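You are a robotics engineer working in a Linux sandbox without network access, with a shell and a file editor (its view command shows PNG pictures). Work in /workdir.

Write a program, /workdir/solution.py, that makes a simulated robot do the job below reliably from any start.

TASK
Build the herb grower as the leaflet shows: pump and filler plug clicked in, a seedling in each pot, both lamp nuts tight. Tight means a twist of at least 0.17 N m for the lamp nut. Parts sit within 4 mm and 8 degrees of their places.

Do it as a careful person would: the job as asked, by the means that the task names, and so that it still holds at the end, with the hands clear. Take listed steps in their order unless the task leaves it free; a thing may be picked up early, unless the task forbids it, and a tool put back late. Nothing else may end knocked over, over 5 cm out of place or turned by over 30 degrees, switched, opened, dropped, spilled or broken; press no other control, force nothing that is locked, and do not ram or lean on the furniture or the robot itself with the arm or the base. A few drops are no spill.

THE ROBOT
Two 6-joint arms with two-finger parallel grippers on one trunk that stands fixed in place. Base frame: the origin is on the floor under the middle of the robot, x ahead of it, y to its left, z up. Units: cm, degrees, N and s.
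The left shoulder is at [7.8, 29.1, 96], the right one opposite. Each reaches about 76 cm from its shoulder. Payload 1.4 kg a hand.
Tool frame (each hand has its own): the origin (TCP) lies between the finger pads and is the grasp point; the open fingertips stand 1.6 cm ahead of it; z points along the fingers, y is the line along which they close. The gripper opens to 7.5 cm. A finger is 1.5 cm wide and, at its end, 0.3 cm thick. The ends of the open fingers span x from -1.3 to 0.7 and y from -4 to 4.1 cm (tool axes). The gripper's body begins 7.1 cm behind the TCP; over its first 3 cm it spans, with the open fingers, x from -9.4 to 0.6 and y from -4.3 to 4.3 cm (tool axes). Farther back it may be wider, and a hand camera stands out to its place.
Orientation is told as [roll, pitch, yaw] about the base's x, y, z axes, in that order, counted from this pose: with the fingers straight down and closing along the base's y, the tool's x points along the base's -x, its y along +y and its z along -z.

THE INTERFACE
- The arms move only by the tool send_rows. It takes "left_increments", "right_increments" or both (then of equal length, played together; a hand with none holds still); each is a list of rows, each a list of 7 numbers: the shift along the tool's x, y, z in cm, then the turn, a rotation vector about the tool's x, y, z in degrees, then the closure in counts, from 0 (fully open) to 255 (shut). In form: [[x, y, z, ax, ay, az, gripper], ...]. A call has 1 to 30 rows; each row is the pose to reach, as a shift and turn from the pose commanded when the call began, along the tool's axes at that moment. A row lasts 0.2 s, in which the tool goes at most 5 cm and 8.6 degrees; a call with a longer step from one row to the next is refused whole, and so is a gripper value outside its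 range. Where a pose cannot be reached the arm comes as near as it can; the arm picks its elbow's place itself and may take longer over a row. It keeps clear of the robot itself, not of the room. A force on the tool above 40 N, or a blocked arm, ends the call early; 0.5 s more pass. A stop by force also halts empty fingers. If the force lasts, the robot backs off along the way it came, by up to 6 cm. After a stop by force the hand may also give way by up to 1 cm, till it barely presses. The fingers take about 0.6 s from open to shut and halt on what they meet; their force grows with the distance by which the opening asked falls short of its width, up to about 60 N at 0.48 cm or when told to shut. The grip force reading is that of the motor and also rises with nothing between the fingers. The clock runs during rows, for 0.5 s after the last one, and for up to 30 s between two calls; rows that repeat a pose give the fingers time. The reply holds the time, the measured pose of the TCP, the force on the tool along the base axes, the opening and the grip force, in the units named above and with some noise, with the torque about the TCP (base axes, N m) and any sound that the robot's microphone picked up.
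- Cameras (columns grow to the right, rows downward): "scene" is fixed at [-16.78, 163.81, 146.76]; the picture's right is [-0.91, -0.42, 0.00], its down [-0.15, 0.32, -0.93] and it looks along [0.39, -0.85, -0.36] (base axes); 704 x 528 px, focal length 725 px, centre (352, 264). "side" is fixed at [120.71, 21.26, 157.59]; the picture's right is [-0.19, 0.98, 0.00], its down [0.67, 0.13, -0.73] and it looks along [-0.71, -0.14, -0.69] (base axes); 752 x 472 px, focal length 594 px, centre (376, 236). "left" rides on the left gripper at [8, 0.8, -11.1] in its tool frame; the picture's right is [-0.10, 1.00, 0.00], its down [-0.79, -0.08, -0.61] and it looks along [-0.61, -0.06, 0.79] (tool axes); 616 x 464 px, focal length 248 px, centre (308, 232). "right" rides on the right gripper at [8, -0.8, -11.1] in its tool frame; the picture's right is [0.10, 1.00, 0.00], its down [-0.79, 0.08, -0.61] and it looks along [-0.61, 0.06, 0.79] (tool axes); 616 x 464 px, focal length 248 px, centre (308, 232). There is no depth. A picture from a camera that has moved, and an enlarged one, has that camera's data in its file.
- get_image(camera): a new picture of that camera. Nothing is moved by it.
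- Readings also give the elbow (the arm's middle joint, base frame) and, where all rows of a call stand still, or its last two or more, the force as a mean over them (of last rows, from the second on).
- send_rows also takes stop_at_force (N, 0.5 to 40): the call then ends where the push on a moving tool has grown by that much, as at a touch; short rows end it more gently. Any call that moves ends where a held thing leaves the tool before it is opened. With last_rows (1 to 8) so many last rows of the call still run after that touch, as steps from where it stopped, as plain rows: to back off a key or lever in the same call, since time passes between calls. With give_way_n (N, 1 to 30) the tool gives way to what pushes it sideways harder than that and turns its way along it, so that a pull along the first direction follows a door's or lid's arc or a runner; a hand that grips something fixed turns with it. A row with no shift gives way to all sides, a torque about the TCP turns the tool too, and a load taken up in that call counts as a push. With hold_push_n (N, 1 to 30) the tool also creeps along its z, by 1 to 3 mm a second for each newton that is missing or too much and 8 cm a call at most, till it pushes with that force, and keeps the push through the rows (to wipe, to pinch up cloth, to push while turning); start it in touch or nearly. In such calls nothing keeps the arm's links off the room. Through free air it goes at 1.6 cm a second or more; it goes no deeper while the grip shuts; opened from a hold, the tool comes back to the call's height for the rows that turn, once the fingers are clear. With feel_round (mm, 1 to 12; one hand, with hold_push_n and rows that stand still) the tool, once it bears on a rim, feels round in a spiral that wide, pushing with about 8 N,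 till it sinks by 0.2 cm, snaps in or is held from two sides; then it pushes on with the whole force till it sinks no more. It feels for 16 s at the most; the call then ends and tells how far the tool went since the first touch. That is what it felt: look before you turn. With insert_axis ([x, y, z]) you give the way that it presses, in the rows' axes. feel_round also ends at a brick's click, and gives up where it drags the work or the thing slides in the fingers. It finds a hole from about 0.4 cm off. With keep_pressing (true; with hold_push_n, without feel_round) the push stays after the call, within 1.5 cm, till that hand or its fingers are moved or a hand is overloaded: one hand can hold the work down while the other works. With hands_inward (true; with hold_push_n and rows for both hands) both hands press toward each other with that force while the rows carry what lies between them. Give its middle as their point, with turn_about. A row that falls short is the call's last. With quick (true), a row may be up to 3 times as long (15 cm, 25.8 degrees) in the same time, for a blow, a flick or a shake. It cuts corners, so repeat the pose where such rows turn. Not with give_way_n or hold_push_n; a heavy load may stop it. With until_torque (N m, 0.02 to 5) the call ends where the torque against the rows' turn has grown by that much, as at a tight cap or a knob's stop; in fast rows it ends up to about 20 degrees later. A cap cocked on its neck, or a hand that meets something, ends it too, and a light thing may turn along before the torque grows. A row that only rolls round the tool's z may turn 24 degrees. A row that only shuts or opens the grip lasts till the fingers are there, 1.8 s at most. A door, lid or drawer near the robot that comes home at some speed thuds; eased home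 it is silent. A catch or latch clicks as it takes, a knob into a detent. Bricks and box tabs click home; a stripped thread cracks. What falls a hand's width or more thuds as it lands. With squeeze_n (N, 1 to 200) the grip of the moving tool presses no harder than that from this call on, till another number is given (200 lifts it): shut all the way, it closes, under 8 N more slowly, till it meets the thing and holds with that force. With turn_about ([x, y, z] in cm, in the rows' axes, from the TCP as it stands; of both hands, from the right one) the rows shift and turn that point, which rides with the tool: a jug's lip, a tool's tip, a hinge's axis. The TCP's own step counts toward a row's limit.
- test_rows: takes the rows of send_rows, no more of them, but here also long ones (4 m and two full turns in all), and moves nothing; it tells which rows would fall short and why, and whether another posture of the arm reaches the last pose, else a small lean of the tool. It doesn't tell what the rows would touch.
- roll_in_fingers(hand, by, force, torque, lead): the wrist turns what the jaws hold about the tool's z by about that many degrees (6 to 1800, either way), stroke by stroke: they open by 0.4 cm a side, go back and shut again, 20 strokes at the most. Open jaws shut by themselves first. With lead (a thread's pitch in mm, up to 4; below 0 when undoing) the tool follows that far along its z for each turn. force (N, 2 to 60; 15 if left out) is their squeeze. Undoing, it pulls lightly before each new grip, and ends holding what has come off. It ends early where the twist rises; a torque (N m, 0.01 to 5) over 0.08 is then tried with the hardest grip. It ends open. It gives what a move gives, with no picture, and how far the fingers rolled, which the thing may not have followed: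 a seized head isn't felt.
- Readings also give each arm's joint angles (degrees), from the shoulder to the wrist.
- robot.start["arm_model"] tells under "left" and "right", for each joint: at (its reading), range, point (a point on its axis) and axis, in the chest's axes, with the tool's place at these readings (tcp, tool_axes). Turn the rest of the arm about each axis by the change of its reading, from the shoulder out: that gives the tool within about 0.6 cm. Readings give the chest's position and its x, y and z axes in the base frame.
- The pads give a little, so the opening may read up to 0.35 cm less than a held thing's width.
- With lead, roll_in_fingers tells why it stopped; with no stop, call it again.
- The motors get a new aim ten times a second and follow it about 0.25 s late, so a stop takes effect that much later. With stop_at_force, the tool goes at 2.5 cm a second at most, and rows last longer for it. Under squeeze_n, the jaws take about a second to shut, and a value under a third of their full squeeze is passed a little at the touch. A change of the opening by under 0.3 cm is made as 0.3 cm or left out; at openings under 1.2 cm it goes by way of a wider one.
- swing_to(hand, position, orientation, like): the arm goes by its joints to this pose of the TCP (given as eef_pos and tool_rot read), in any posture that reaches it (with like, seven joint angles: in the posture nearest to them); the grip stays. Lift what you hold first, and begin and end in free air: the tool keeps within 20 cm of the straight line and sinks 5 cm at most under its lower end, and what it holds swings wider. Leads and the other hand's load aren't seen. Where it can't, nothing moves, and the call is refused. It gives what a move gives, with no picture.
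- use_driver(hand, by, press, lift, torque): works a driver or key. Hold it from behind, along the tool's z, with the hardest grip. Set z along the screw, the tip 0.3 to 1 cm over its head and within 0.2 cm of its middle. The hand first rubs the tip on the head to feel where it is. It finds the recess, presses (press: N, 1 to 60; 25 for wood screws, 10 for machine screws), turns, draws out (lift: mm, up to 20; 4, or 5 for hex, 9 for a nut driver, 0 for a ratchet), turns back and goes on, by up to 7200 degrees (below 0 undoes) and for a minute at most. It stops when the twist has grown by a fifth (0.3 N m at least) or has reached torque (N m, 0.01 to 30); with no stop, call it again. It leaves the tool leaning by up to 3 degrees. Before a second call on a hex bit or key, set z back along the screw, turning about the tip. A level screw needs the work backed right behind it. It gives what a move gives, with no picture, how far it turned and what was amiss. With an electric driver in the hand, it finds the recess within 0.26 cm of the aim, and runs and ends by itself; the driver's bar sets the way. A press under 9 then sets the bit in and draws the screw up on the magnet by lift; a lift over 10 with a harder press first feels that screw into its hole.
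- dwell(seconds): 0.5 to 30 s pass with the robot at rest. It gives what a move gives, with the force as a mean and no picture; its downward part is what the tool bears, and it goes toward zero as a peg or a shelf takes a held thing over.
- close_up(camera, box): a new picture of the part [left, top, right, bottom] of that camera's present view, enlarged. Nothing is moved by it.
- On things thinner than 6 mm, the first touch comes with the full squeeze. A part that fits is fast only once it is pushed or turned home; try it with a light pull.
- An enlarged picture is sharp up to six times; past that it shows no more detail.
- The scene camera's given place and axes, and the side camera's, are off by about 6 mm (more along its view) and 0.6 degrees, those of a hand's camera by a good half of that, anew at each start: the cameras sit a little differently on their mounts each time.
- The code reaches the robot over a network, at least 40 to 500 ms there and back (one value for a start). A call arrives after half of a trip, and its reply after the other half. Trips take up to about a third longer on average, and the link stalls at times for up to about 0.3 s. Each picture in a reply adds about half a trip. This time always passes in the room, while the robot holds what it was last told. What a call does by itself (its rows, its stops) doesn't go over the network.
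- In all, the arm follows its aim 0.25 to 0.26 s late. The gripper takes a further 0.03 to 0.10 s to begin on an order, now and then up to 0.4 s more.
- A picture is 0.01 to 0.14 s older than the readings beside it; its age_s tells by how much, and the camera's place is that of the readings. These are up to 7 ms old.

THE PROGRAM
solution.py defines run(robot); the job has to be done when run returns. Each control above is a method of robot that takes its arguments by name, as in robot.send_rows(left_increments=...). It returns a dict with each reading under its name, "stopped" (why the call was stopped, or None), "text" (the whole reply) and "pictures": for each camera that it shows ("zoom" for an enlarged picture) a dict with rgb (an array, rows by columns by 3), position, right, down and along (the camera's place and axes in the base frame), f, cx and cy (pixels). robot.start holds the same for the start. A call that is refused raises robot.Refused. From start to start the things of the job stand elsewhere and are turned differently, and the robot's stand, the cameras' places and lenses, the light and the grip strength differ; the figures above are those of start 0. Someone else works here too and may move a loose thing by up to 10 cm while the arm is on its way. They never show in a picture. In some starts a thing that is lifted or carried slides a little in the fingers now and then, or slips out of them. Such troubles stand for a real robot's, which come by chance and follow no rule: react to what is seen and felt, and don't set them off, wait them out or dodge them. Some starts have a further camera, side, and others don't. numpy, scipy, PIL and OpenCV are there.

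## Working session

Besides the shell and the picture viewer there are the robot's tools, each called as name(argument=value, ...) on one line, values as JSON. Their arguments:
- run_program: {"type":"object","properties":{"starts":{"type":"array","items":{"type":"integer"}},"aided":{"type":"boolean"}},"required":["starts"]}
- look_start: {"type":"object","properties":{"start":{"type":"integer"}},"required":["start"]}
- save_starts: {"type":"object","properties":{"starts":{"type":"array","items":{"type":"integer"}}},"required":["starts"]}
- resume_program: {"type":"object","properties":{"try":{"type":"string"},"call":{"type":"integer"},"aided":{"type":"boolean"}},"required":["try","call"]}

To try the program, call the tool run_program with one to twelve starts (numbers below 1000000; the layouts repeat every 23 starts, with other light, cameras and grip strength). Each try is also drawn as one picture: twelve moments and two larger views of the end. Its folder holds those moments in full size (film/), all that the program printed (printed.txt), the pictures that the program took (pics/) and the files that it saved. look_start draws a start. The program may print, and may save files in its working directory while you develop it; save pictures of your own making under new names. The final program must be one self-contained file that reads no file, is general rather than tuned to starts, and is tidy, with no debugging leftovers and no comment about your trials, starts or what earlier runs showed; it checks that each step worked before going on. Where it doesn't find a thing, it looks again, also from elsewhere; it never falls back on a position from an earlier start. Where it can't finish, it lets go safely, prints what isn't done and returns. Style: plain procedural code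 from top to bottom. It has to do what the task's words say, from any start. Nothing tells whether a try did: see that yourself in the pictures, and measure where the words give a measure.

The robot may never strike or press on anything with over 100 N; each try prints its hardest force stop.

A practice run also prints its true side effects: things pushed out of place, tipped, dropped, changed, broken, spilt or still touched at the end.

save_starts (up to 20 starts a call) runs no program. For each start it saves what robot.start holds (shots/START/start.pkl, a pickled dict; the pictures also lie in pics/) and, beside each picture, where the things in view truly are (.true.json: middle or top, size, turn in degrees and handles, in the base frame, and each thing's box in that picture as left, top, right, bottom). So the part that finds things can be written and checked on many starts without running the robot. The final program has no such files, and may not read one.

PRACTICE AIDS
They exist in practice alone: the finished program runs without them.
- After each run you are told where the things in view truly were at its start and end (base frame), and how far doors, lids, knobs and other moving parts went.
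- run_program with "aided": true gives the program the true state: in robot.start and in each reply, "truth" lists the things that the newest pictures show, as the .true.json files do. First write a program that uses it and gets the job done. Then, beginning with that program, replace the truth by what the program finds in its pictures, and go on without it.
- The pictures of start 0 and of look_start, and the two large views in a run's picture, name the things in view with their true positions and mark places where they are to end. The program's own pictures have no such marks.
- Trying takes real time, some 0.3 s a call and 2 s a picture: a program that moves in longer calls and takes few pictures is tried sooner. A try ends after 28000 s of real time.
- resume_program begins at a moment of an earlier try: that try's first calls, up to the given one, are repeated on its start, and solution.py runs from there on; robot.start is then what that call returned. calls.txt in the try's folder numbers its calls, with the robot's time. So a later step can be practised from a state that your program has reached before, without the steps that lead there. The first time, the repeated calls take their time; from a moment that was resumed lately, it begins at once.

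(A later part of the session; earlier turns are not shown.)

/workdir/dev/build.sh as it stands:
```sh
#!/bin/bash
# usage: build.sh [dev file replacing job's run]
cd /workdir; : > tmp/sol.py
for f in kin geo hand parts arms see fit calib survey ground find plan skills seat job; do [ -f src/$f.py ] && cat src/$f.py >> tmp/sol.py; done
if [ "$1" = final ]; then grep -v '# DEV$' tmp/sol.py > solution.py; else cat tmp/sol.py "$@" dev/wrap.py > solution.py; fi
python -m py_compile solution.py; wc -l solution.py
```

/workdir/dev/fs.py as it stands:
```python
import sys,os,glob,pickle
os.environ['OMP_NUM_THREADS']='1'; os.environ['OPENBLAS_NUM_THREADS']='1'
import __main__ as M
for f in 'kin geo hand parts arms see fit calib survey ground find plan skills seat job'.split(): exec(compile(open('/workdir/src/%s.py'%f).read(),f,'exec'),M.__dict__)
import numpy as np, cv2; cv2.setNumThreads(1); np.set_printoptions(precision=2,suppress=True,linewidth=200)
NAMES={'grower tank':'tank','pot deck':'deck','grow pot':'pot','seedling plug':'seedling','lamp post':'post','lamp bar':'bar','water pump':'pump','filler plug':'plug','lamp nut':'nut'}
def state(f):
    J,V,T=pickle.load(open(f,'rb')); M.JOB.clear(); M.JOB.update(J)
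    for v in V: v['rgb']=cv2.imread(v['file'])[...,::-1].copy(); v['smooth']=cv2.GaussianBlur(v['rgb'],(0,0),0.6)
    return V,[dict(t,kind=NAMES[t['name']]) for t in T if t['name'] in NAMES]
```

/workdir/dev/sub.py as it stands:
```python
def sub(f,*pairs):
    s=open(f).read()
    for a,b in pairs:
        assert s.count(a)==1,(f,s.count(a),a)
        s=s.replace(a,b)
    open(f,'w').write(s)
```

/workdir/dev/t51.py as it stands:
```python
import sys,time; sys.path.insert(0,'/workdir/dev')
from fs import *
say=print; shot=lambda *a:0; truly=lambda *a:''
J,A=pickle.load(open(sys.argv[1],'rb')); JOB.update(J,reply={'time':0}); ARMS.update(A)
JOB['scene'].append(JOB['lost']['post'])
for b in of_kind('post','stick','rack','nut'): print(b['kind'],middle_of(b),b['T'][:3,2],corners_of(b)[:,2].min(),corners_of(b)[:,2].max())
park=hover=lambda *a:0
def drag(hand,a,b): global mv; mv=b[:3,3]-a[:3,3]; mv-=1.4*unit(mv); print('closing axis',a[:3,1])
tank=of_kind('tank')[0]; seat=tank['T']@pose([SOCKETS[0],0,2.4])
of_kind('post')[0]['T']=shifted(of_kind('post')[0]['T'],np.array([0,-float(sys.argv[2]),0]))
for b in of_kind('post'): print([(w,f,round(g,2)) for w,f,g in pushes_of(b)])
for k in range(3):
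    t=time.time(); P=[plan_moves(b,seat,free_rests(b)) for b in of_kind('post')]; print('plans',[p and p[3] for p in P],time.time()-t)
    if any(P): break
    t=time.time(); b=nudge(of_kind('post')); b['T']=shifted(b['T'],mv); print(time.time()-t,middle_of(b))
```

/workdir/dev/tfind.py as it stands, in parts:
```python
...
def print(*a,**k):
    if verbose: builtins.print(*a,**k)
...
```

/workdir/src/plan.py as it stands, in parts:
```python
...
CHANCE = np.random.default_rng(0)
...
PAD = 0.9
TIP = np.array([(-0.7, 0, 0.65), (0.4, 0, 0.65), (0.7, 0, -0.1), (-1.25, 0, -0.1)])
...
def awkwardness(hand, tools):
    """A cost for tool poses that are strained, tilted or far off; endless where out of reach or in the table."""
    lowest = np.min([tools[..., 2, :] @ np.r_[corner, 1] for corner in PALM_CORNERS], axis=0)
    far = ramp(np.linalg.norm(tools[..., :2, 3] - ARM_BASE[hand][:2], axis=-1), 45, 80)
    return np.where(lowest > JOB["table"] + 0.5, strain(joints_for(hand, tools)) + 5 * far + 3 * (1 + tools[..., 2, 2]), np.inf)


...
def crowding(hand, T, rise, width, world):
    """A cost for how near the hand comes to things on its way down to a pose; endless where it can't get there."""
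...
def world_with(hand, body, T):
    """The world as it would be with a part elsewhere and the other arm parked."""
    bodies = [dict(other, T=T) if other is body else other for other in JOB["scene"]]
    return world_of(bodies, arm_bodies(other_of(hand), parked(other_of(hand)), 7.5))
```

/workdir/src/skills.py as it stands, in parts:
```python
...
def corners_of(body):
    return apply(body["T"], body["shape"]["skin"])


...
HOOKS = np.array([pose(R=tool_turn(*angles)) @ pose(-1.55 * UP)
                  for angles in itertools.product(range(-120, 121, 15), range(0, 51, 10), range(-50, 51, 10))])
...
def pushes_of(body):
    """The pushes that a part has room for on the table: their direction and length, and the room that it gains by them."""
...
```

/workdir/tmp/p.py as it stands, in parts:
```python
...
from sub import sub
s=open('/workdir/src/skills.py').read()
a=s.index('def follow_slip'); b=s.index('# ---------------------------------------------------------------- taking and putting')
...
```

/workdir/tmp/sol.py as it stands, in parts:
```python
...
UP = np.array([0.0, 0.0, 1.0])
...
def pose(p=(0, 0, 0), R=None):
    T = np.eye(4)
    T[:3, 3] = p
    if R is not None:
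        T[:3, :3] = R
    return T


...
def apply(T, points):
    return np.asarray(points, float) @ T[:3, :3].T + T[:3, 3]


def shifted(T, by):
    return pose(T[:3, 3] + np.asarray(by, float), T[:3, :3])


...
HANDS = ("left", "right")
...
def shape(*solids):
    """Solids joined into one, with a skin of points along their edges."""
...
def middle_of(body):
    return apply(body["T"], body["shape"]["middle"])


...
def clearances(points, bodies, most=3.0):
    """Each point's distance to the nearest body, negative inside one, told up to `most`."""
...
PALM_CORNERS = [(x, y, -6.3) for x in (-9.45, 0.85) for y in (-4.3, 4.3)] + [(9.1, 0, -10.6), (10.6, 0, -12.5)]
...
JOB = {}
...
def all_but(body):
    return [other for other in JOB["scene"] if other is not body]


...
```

```bash
cd /workdir && sed -n 110,330p src/plan.py && cat src/hand.py
```

```text
def viewpoints(hand, point, distance, toward):
    """Joint angles from which a hand's camera has a free view of a point, from as near a direction as may be."""
    arm, world = ARMS[hand], world_for(hand)
    turns = np.array([tool_turn(*angles) for angles in
                      itertools.product(range(-180, 180, 15), range(-40, 61, 10), (-30, -15, 0, 15, 30))])
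    poses = np.tile(np.eye(4), (len(turns), 1, 1))
    sight = turns @ unit([-0.3, 0, 1])
    poses[:, :3, :3], poses[:, :3, 3] = turns, point - distance * sight - turns @ arm["mount"][:3, 3]
    q = joints_for(hand, poses)
    cost = strain(q) + 8 * sight @ unit(toward) + np.abs(np.nan_to_num(q) - arm["true"]).max(1) / 150
    for i in np.argsort(cost)[:min(150, np.isfinite(cost).sum())]:
        free = cast(point - distance * sight[i], sight[i:i + 1], world["bodies"] + world["other"])[0][0] > distance - 3.5
        if free and reach(hand, poses[i]) is not None and room_at(hand, q[i], arm["width"], world, carried_by(hand)) > 2:
            yield q[i]


def go(hand, goal, width=None):
    """Take an arm to some joint angles by a clear way. The fingers are given any new width half way there, in free air."""
    arm = ARMS[hand]
    path = route(hand, goal, width or arm["width"])
    if path is None:
        say('no route', hand)  # DEV
        raise Trouble("no clear way for the %s arm" % hand)
    if width:
        half = len(path) // 2
        follow(hand, path[:half])
        path, arm["counts"] = path[half:], counts_for(width)
    arm["lead"] = np.zeros(6)
    follow(hand, path)
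    if max(np.divide(gap(arm["command"], arm["read"]), (0.7, 2))) > 1:
        say('resync', gap(arm["command"], arm["read"]))  # DEV
        anchor(hand)


def park(hand):
    """Take an arm up and to its own side."""
    if abs(ARMS[hand]["true"] - parked(hand)).max() > 5:
        go(hand, parked(hand))


def parked(hand):
    return ARMS[hand].get("post", np.array([35 * SIDE[hand], -15, 100, 60, 0, 0]))


def face_tank(hand):
    """Choose the wrist angles with which a parked arm watches the tank."""
    def cost(q):
        C = chain(hand, q)[0] @ ARMS[hand]["mount"]
        return angle(C[:3, :3] @ [0, -0.5, 1], middle_of(*of_kind("tank")) + 8 * UP - C[:3, 3]) + 0.3 * abs(q[4]) + 0.1 * abs(q[3] - 60)
    wrists = itertools.product(range(0, 81, 8), range(-64, 65, 8), range(-100, 101, 10))
    ARMS[hand]["post"] = min((np.r_[parked(hand)[:3], wrist] for wrist in wrists), key=cost)


def nearer_hand(point):
    return HANDS[int(point[1] < 0)]


def aim(hand, point, distance, toward=UP):
    """Bring a hand's camera to where it sees a point. Tells whether that could be done."""
    for q in itertools.islice(viewpoints(hand, point, distance, toward), 3):
        with contextlib.suppress(Trouble):
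            go(hand, q)
            return True
    return False


# ---------------------------------------------------------------- choosing grasps and the way to a seat

# For each part: its width where it is gripped, the squeeze, the turn about its axis that changes nothing, the depth to
# which it goes into its seat, and the grips: place along its length, height of the fingertips on it and a cost.
WIDTHS = dict(pump=2.78, deck=2.98, plug=2.9, pot=4.58, seedling=2.98, post=1.38, bar=3.8, nut=2.36)
SQUEEZES = dict(pump=200, deck=200, plug=200, pot=10, seedling=1, post=200, bar=200, nut=200)
SYMMETRY = dict(pump=15, deck=180, plug=15, pot=15, seedling=15, post=90, bar=180, nut=15)
DEPTHS = dict(pump=0.6, deck=0.7, plug=0.6, pot=3.2, seedling=4.0, post=3.15, bar=2.2, nut=0.9)
GRIPS = dict(pump=((0, 1.35, 0),), deck=((0, 1.3, 0),), plug=((0, 1.05, 0),), pot=((0, 3.1, 0),), seedling=((0, 3.7, 0),),
             post=((0, 12.5, 0), (0, 10, 0), (0, 7, 1), (0, 3.5, 2)), nut=((0, 0.2, 0), (-0.45, 0.2, 5), (0.45, 0.2, 5)),
             bar=tuple((x, 0.2, x * x / 12) for x in (0, -3, 3, -6, 6, -9, 9, -13, 13)))
FALLS = dict(pot=0.5, seedling=1.25)
TOPS = dict(pump=3.95, plug=1.8)
PAD = 0.9
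TIP = np.array([(-0.7, 0, 0.65), (0.4, 0, 0.65), (0.7, 0, -0.1), (-1.25, 0, -0.1)])


def grasps_of(kind):
    """Tool poses in a part's frame that hold it, and their costs."""
    headings = range(0, 180, 15) if kind == "deck" else (0,)
    tilts = range(-60, 61, 5) if kind in ("deck", "bar") else range(-135, 136, 5)
    grasps, costs = [], []
    for (x, tips, cost), heading, tilt in itertools.product(GRIPS[kind], headings, tilts):
        R = tool_turn(heading, tilt)
        if kind == "post":
            x = np.sign(tilt) * (0.42 - (np.sign(tilt) * TIP @ R[0]).max())
        grasps.append(pose([x, 0, tips - (TIP @ R[2]).min()], R) @ pose([0, 0, -PAD]))
        costs.append(cost)
    return np.array(grasps), np.array(costs)


def spins_of(kind):
    return np.array([pose(R=turn([0, 0, a])) for a in range(0, 360, SYMMETRY[kind])])


def awkwardness(hand, tools):
    """A cost for tool poses that are strained, tilted or far off; endless where out of reach or in the table."""
    lowest = np.min([tools[..., 2, :] @ np.r_[corner, 1] for corner in PALM_CORNERS], axis=0)
    far = ramp(np.linalg.norm(tools[..., :2, 3] - ARM_BASE[hand][:2], axis=-1), 45, 80)
    return np.where(lowest > JOB["table"] + 0.5, strain(joints_for(hand, tools)) + 5 * far + 3 * (1 + tools[..., 2, 2]), np.inf)


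def over(hand, T, rise):
    """The tool pose from which to come down on a pose: straight above it, or drawn in where that is out of reach."""
    inward = unit((ARM_BASE[hand] - T[:3, 3]) * [1, 1, 0])
    poses = (shifted(T, rise * (UP + slant * inward)) for slant in (0, 0.15, 0.3))
    return next((above for above in poses if reach(hand, above) is not None), None)


def hover(hand, T, rise, width=None):
    """Bring a hand over a pose, by a clear way."""
    above = over(hand, T, rise)
    if above is None:
        raise Trouble("a pose is out of the %s arm's reach" % hand)
    go(hand, joints_for(hand, above), width)


def crowding(hand, T, rise, width, world):
    """A cost for how near the hand comes to things on its way down to a pose; endless where it can't get there."""
    above = over(hand, T, rise)
    rooms = []
    for share in (0, 1, 0.15, 0.35, 0.55, 0.78):
        q = None if above is None else reach(hand, between(T, above, share), 2)
        rooms.append(0 if q is None else room_at(hand, q, width, world, most=1.3 + (share == 1)))
        if rooms[-1] < 0.5 + 0.3 * (share == 1):
            return np.inf
    stretch = ramp(leeway(joints_for(hand, above))[2], 22, 6)
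    return 6 * (1.3 - min(rooms[1:])) + 2 * (1.3 - rooms[0]) + 3 * (2.3 - rooms[1]) + 6 * stretch


def rim_of(floor):
    """The outline of the mat or the table."""
    return cv2.convexHull(np.float32([apply(one["T"], one["shape"]["points"])[:, :2] for one in of_kind(floor)]))


def free_rests(body, count=200, tipped=0):
    """Poses in which a part could be put down for a while, on the mat or the table, well clear of edges and all else.

    They may be tipped by up to an angle, so that the part touches down with one edge."""
    kind, mat = body["kind"], of_kind("mat")[0]
    rests = []
    tilts = [tilt for tilt in RESTS[kind] if tilt not in (45, 180)]
    for _ in range(60 * count):
        place = apply(mat["T"], CHANCE.uniform(-1, 1, 3) * [58, 22, 0] + JOB["table"] * UP)
        floor = "mat" if clearances(place[None], [mat])[0] < 0 else "table"
        tilt = CHANCE.choice(tilts + tilts[-1:]) + CHANCE.uniform(-tipped, tipped)
        T = resting(kind, *place[:2], JOB[floor], tilt, CHANCE.uniform(0, 360))["T"]
        points, rim = apply(T, body["shape"]["skin"]), rim_of(floor)
        inside = all(cv2.pointPolygonTest(rim, point[:2], True) > (1 if floor == "mat" else 4) for point in points[::3])
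        others = [one for one in JOB["scene"] if one is not body and one["kind"] not in ("table", floor)]
        if inside and clearances(points, others, 1.6).min() > 1.5:
            rests.append(T)
            if len(rests) == count:
                break
    return rests


def plan_moves(body, seat, rests, start=None):
    """The cheapest way to get a part to its seat, by way of any of the rests, as (hand, tool pose, next rest) for the
    first move, with the cost of them all. The next rest is None if it goes straight there. Gives None if there is no way."""
    kind = body["kind"]
    grasps, costs = grasps_of(kind)
    stations = np.array([body["T"] if start is None else start, shifted(seat, FALLS.get(kind, 0) * UP)] + rests)
    tools = stations[:, None, None] @ spins_of(kind) @ grasps[:, None]
    table = np.stack([awkwardness(hand, tools) for hand in HANDS], 1) + costs[:, None]
    for h, hand in enumerate(HANDS):
        table[1, h] += 10 * JOB["tries"][hand] + 30 * ramp(leeway(joints_for(hand, tools[1]))[..., 2], 24, 8)
    if kind == "nut" and seat[2, 3] > JOB["table"] + 10:
        table[1, :, grasps[:, 2, :3] @ tool_turn(0, 45)[2] < 0.99] = np.inf
    tools = np.broadcast_to(tools[:, None], (*table.shape, 4, 4))
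    checked, feared, worlds = np.zeros(table.shape, bool), 0, {}
    for count in range(3000):
        if count % 20 == 0:
            feared += 0.5
            table[~checked] += 0.5
            best = table.min(3).reshape(len(stations), -1)
        totals, trail = np.r_[0, np.full(len(stations) - 1, np.inf)], []
        for _ in range(4):
            holding = totals[:, None] + best
            arriving = holding.min(0) + best + 12
            totals = arriving.min(1)
            trail.append((totals[1], holding.argmin(0), arriving.argmin(1)))
        moves = int(np.argmin([total for total, _, _ in trail]))
        if np.isinf(trail[moves][0]):
            return None
        used, station = [], 1
        for _, sources, holds in trail[moves::-1]:
            used += [(station, holds[station]), (sources[holds[station]], holds[station])]
            station = used[-1][0]
        entries = [(n, *divmod(hold, len(grasps))) for n, hold in used]
        entries = [(*entry, table[entry].argmin()) for entry in entries]
        doubtful = sorted(entry for entry in entries if not checked[entry])
        if not doubtful:
            if start is None and rests: print('   plan',kind,round(trail[moves][0],1),checked.sum(),*['\n      %s %s %s tilt %d th %d c%.1f %s'%(HANDS[e[1]][0],e[0],stations[e[0]][:3,3],angle(stations[e[0]][:3,2],UP),np.degrees(np.arctan2(-grasps[e[2]][2,0],-grasps[e[2]][2,2])),table[e],joints_for(HANDS[e[1]],tools[e]).round()) for e in entries[::-1]])  # DEV
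            return HANDS[entries[-1][1]], tools[entries[-1]], stations[entries[-2][0]] if moves else None, trail[moves][0]
        n, h, k, _ = entry = doubtful[0]
        if (n, h) not in worlds:
            worlds[n, h] = world_with(HANDS[h], body, stations[n])
        table[entry] += crowding(HANDS[h], tools[entry], rise_of(kind, n == 1), opening_for(kind, n == 1), worlds[n, h]) - feared
        checked[entry], best[n, h * len(grasps) + k] = True, table[n, h, k].min()
    return None


def rise_of(kind, seated):
    return (6.5 if kind == "pump" else DEPTHS[kind] + 2) if seated else 5


def opening_for(kind, seated):
    return WIDTHS[kind] + (0.8 if seated else 1.5)


def world_with(hand, body, T):
    """The world as it would be with a part elsewhere and the other arm parked."""
    bodies = [dict(other, T=T) if other is body else other for other in JOB["scene"]]
    return world_of(bodies, arm_bodies(other_of(hand), parked(other_of(hand)), 7.5))


# ---------------------------------------------------------------- the shape of an arm

def finger(side):
    """One finger, from cross-sections given as (z, x from, x to, thickness); its pad lies in y = 0."""
    def through(*sections):
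        return solid([(x, side * y, z) for z, x0, x1, thick in sections for x in (x0, x1) for y in (0, thick)], BLACK)
    return shape(through((1.55, -0.7, 0.4, 0.25), (0.8, -1.25, 0.7, 0.35), (-1.3, -2.65, 0.75, 0.65)),
                 through((-1.3, -3.4, 0.75, 1.2), (-5.1, -6.6, 0.9, 2.7)),
                 through((-4.0, -5.0, 0.8, 1.7), (-5.2, -9.9, 0.9, 2.2), (-7.0, -9.9, 0.9, 2.2)))


def palm(side):
    lens = pose([8.0, 0.76 * side, -11.1], turn([0, 0, 5.6 * side]) @ turn([0, -37.7, 0]))
    return shape(solid(block(5.15, 4.3, -8.3, -6.3, x=-4.3), BLACK),
                 solid(block(1.2, 1.6, -10.5, -8.3, x=-8.3), BLACK),
                 solid(block(3.0, 3.0, -19.8, -8.3, x=-4.4, bevel=1.75), BLACK),
                 solid(block(4.7, 0.6, -12.6, -11.5, x=3.3, y=0.5 * side), BLACK),
                 solid(apply(lens, block(1.2, 1.2, -2.7, -0.2)), BLACK))


FINGERS = {side: finger(side) for side in (-1, 1)}
PALMS = {hand: palm(SIDE[hand]) for hand in HANDS}
PALM_CORNERS = [(x, y, -6.3) for x in (-9.45, 0.85) for y in (-4.3, 4.3)] + [(9.1, 0, -10.6), (10.6, 0, -12.5)]
WRIST_SHAPE = shape(solid(block(3.3, 3.6, -3.3, 4.4), BLACK), solid(block(3.5, 3.0, 3.0, 10.5, x=-6.8), BLACK))
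FOREARM_SHAPE = shape(solid(block(3.5, 3.3, -4.0, 2.0, x=-2.5) + block(3.0, 3.3, 23.0, 25.0), WHITE))
UPPER_ARM_SHAPE = shape(solid(block(3.8, 4.2, -4.0, 30.0), WHITE))
TRUNK = shape(solid(block(12, 42, 78, 86, x=4), BLACK), solid(block(8, 8, 0, 78, x=2), BLACK))


def hand_bodies(hand, T, width):
    return [dict(kind="hand", shape=PALMS[hand], T=T)] + \
           [dict(kind="hand", shape=FINGERS[side], T=T @ pose([0, side * width / 2, 0])) for side in (-1, 1)]


def arm_bodies(hand, q, width):
    T, places, axes = chain(hand, q)
    bodies = hand_bodies(hand, T, width)
    for i, link in enumerate((UPPER_ARM_SHAPE, FOREARM_SHAPE, WRIST_SHAPE)):
        z = unit(places[i + 2] - places[i + 1])
        x = np.array([axes[1, 1] * z[2], -axes[1, 0] * z[2], axes[1, 0] * z[1] - axes[1, 1] * z[0]])
        bodies.append(dict(kind="arm", shape=link, T=pose(places[i + 1], np.array([x, axes[1], z]).T)))
    return bodies
```

```bash
cd /workdir && cat > /tmp/add.py <<'EOF'
body=post
middle = np.maximum(middle_of(body), [-np.inf, -np.inf, JOB["mat"] + 0.55])
for way, far, gain in pushes_of(body):
    back = ((corners_of(body) - middle) @ way).min()
    tools = np.array([pose(middle + (back + by) * way) @ HOOKS for by in (-0.7, far / 3, far)])
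    tools[..., :3, 3] -= np.outer([(apply(hook, TIP + PAD * UP) @ way).max() for hook in HOOKS], way)
    for hand in HANDS:
        t=time.time()
        cost = awkwardness(hand, tools).mean(0) + 10 * (HOOKS[:, :3, 2] @ way) ** 2
        pts=np.array([tools[..., :3, :] @ np.r_[c,1] for c in PALM_CORNERS])
        room=clearances(pts.reshape(-1,3),all_but(body),3).reshape(pts.shape[:3]).min((0,1))
        t1=time.time()-t
        world = world_with(hand, body, shifted(body["T"], -10 * UP))
        order=np.argsort(cost)[:np.isfinite(cost).sum()]
        ok=[(r,i) for r,i in enumerate(order) if all(crowding(hand, tool, 4, 0, world) < np.inf for tool in tools[:,i])]
        o2=list(np.argsort(cost-4*room))
        print(way.round(2),far,hand,len(order),'ok',len(ok),[r for r,i in ok[:6]],sorted(o2.index(i) for r,i in ok)[:6],[HOOKS[i][:3,2].round(2) for r,i in ok[:2]],round(t1,2),round(time.time()-t,1))
EOF
sed '/^for k in range(4)/,$d' dev/t52.py > dev/t53.py; cat /tmp/add.py >> dev/t53.py; timeout 550 python dev/t53.py 1.0 6 | tail -n +24
```

```text
[-1.   -0.07  0.  ] 2 left 779 ok 0 [] [] [] 0.07 3.4
[-1.   -0.07  0.  ] 2 right 0 ok 0 [] [] [] 0.07 0.1
[-1.   -0.07  0.  ] 4 left 772 ok 0 [] [] [] 0.07 3.4
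[-1.   -0.07  0.  ] 4 right 0 ok 0 [] [] [] 0.07 0.1
[ 0.07 -1.   -0.  ] 2 left 746 ok 288 [44, 51, 53, 55, 62, 72] [0, 1, 2, 3, 4, 5] [array([ 0.34, -0.  , -0.94]), array([ 0.38,  0.02, -0.93])] 0.07 30.7
[ 0.07 -1.   -0.  ] 2 right 0 ok 0 [] [] [] 0.07 0.1
[ 0.07 -1.   -0.  ] 4 left 740 ok 273 [44, 51, 53, 55, 63, 89] [0, 1, 2, 3, 4, 5] [array([ 0.34, -0.  , -0.94]), array([ 0.38,  0.02, -0.93])] 0.07 30.4
[ 0.07 -1.   -0.  ] 4 right 0 ok 0 [] [] [] 0.07 0.1
[ 0.07 -1.   -0.  ] 7 left 731 ok 259 [44, 51, 53, 55, 63, 89] [0, 1, 2, 3, 4, 5] [array([ 0.34, -0.  , -0.94]), array([ 0.38,  0.02, -0.93])] 0.07 22.2
[ 0.07 -1.   -0.  ] 7 right 0 ok 0 [] [] [] 0.04 0.0
[-0.07  1.    0.  ] 2 left 806 ok 232 [45, 48, 60, 68, 85, 106] [3, 4, 5, 6, 7, 8] [array([ 0.34,  0.  , -0.94]), array([ 0.34, -0.  , -0.94])] 0.04 14.2
[-0.07  1.    0.  ] 2 right 16 ok 4 [1, 2, 7, 10] [0, 2, 3, 6] [array([ 0.64,  0.59, -0.49]), array([ 0.63,  0.6 , -0.49])] 0.04 0.3
[-0.07  1.    0.  ] 4 left 789 ok 221 [44, 46, 60, 67, 84, 105] [1, 2, 3, 4, 5, 6] [array([ 0.34,  0.  , -0.94]), array([ 0.34, -0.  , -0.94])] 0.04 16.2
[-0.07  1.    0.  ] 4 right 1 ok 0 [] [] [] 0.04 0.0
[-0.07  1.    0.  ] 7 left 766 ok 218 [44, 45, 57, 65, 82, 101] [0, 1, 2, 3, 4, 7] [array([ 0.34,  0.  , -0.94]), array([ 0.34, -0.  , -0.94])] 0.04 16.8
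[-0.07  1.    0.  ] 7 right 0 ok 0 [] [] [] 0.04 0.0
[-0.07  1.    0.  ] 11 left 731 ok 212 [44, 57, 64, 66, 82, 100] [0, 1, 2, 3, 4, 5] [array([ 0.34, -0.  , -0.94]), array([ 0.33,  0.09, -0.94])] 0.04 12.2
[-0.07  1.    0.  ] 11 right 0 ok 0 [] [] [] 0.04 0.0
```

```bash
cd /workdir/dev && python - <<'EOF'
from sub import sub
sub('/workdir/src/skills.py',
('''            for hand in HANDS:
                cost = awkwardness(hand, tools).mean(0) + 10 * (HOOKS[:, :3, 2] @ way) ** 2 + far / 3 - 10 * gain + CHANCE.uniform(0, 4)
''','''            palm_room = np.min([clearances(poses[:, :3] @ np.r_[corner, 1], all_but(body), 3)
                                for poses in tools for corner in PALM_CORNERS], axis=0)
            merit = 10 * gain + 4 * palm_room - 10 * (HOOKS[:, :3, 2] @ way) ** 2 - far / 3
            for hand in HANDS:
                cost = awkwardness(hand, tools).mean(0) - merit + CHANCE.uniform(0, 4)
'''))
EOF
cd /workdir; dev/build.sh; (timeout 500 python dev/t52.py 1.0 6 | tail -n +24 > tmp/a.log &  timeout 500 python dev/t52.py 0 0 | tail -n +24 > tmp/b.log; wait); cat tmp/a.log; echo; cat tmp/b.log; echo; timeout 300 python dev/t51.py runs/071_start211/state_435.pkl 0
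```

```text
2711 solution.py
plan None 1.2323896884918213
nudge left -18.399006536364134 [40.62 31.29 76.82 40.33 35.65 76.82 39.83 42.97 76.82] [ 0.5  -0.   -0.87]
closing axis [-0.87  0.   -0.5 ]
[39.99 52.1  75.48]
   plan post 23.4 13 
      l 0 [40.57 43.54 75.48] tilt 89 th 70 c3.5 [ 48.  71.  49.  75. -14.  44.] 
      l 1 [47.07 27.51 77.2 ] tilt 0 th 70 c7.9 [ -6.   2. 152. -44.   6.   2.]
plan (np.float64(23.39191295318472), array([39.67, 56.94, 76.76]), array([ 0.02, -0.34, -0.94])) 1.079376220703125
[np.float64(1.86), np.float64(0.3), np.float64(2.5)]

plan None 1.3066132068634033
nudge left -25.52262101500751 [40.85 35.93 76.94 39.48 35.84 76.94 38.15 35.75 76.94] [ 0.34 -0.   -0.94]
closing axis [-0.94  0.   -0.34]
[38.39 35.73 75.48]
   plan post 32.8 99 
      l 0 [38.97 27.18 75.48] tilt 89 th -80 c2.5 [  17.   31.  117.   35.  -10. -103.] 
      l 78 [57.04 28.49 75.48] tilt 90 th -80 c0.5 [-14.  48.  85.  43.   9.  63.] 
      l 78 [57.04 28.49 75.48] tilt 90 th 59 c1.4 [ -32.   47.  100.   27.   30. -100.] 
      l 1 [47.07 27.51 77.2 ] tilt 0 th 59 c4.4 [ -5.  -1. 143. -22.   5.   3.]
plan (np.float64(32.75055861581216), array([38.03, 41.01, 76.66]), array([ 0.01, -0.17, -0.98])) 2.2215490341186523
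[np.float64(1.6), np.float64(2.5), np.float64(-0.0)]

rack [ 46.2 -22.2  75. ] [0. 0. 1.] 73.74906329541177 76.24906329541177
stick [ 54.9  -25.5   74.65] [0. 0. 1.] 73.74906329541177 75.54906329541177
stick [ 64.5  -23.1   74.65] [0. 0. 1.] 73.74906329541177 75.54906329541177
nut [ 50.25 -33.96  75.36] [ 0. -0.  1.] 74.76089012792929 75.9608915570973
nut [ 58.47 -18.88  75.35] [-0.  0.  1.] 74.75445639223322 75.95445711064487
post [ 60.56 -29.04  76.25] [1. 0. 0.] 75.5604766876808 76.9405246178333
post [ 58.63 -27.54  76.25] [ 1.   -0.03 -0.  ] 75.55944816572676 76.93956113733653
[(array([ 0., -1.,  0.]), 2, np.float64(2.61)), (array([ 0., -1.,  0.]), 4, np.float64(2.93)), (array([ 0., -1.,  0.]), 7, np.float64(2.94)), (array([ 0., -1.,  0.]), 11, np.float64(2.95)), (array([-1., -0., -0.]), 2, np.float64(-0.14)), (array([1., 0., 0.]), 2, np.float64(0.58)), (array([1., 0., 0.]), 4, np.float64(0.95)), (array([1., 0., 0.]), 7, np.float64(1.4)), (array([1., 0., 0.]), 11, np.float64(2.02))]
[(array([ 0.03,  1.  , -0.  ]), 2, np.float64(2.59)), (array([ 0.03,  1.  , -0.  ]), 4, np.float64(3.01)), (array([ 0.03,  1.  , -0.  ]), 7, np.float64(2.59)), (array([ 1.  , -0.03, -0.  ]), 2, np.float64(-0.01)), (array([ 1.  , -0.03, -0.  ]), 4, np.float64(0.23)), (array([ 1.  , -0.03, -0.  ]), 7, np.float64(0.91)), (array([ 1.  , -0.03, -0.  ]), 11, np.float64(1.58))]
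plans [None, None] 1.599400520324707
nudge right -24.365346544935708 [ 50.92 -28.98  77.78  55.28 -28.98  77.78  62.62 -28.97  77.78] [ 0.17 -0.04 -0.98]
closing axis [ 0.95 -0.25  0.17]
0.6368179321289062 [ 70.86 -29.04  76.25]
   plan post 38.0 21 
      r 0 [ 62.28 -29.04  76.25] tilt 89 th 130 c4.3 [ 1. 70. 48. 21. -1. -1.] 
      r 99 [ 37.25 -41.29  74.54] tilt 90 th 130 c2.2 [-20.  31. 132. -21.  13.  16.] 
      r 99 [ 37.25 -41.29  74.54] tilt 90 th 90 c0.6 [-13.  65.  55.  59.   0.  13.] 
      r 1 [52.13 -7.67 77.26] tilt 0 th 90 c7.0 [ 38.  36. 131. -77. -38.   0.]
   plan post 32.8 36 
      r 0 [ 50.06 -27.28  76.25] tilt 90 th 110 c1.7 [ 3. 65. 52. 43. -2. -4.] 
      r 190 [ 41.64 -20.12  75.44] tilt 90 th 110 c0.6 [ 28.  40. 102.  30.  18.  62.] 
      r 190 [ 41.64 -20.12  75.44] tilt 90 th 75 c0.6 [ 42.  62.  65.  64. -11.  48.] 
      r 1 [52.13 -7.67 77.26] tilt 0 th 75 c5.9 [ 37.  25. 126. -42. -36. -11.]
plans [np.float64(38.04912655703972), np.float64(32.81645158203962)] 2.372814416885376
```

```bash
cd /workdir && dev/build.sh final && awk 'length>136' solution.py; grep -n -E "DEV|say\(|keep\(|truth|open\(|pickle" solution.py; python -m pyflakes solution.py 2>/dev/null | head; cp solution.py tmp/final_4.py; rm -rf tmp/src_bak14; cp -r src tmp/src_bak14
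```

```text
2596 solution.py
    """Push one of some parts toward free room, so that the fingers can get at it. Gives that part, or the first if none can be pushed."""
```

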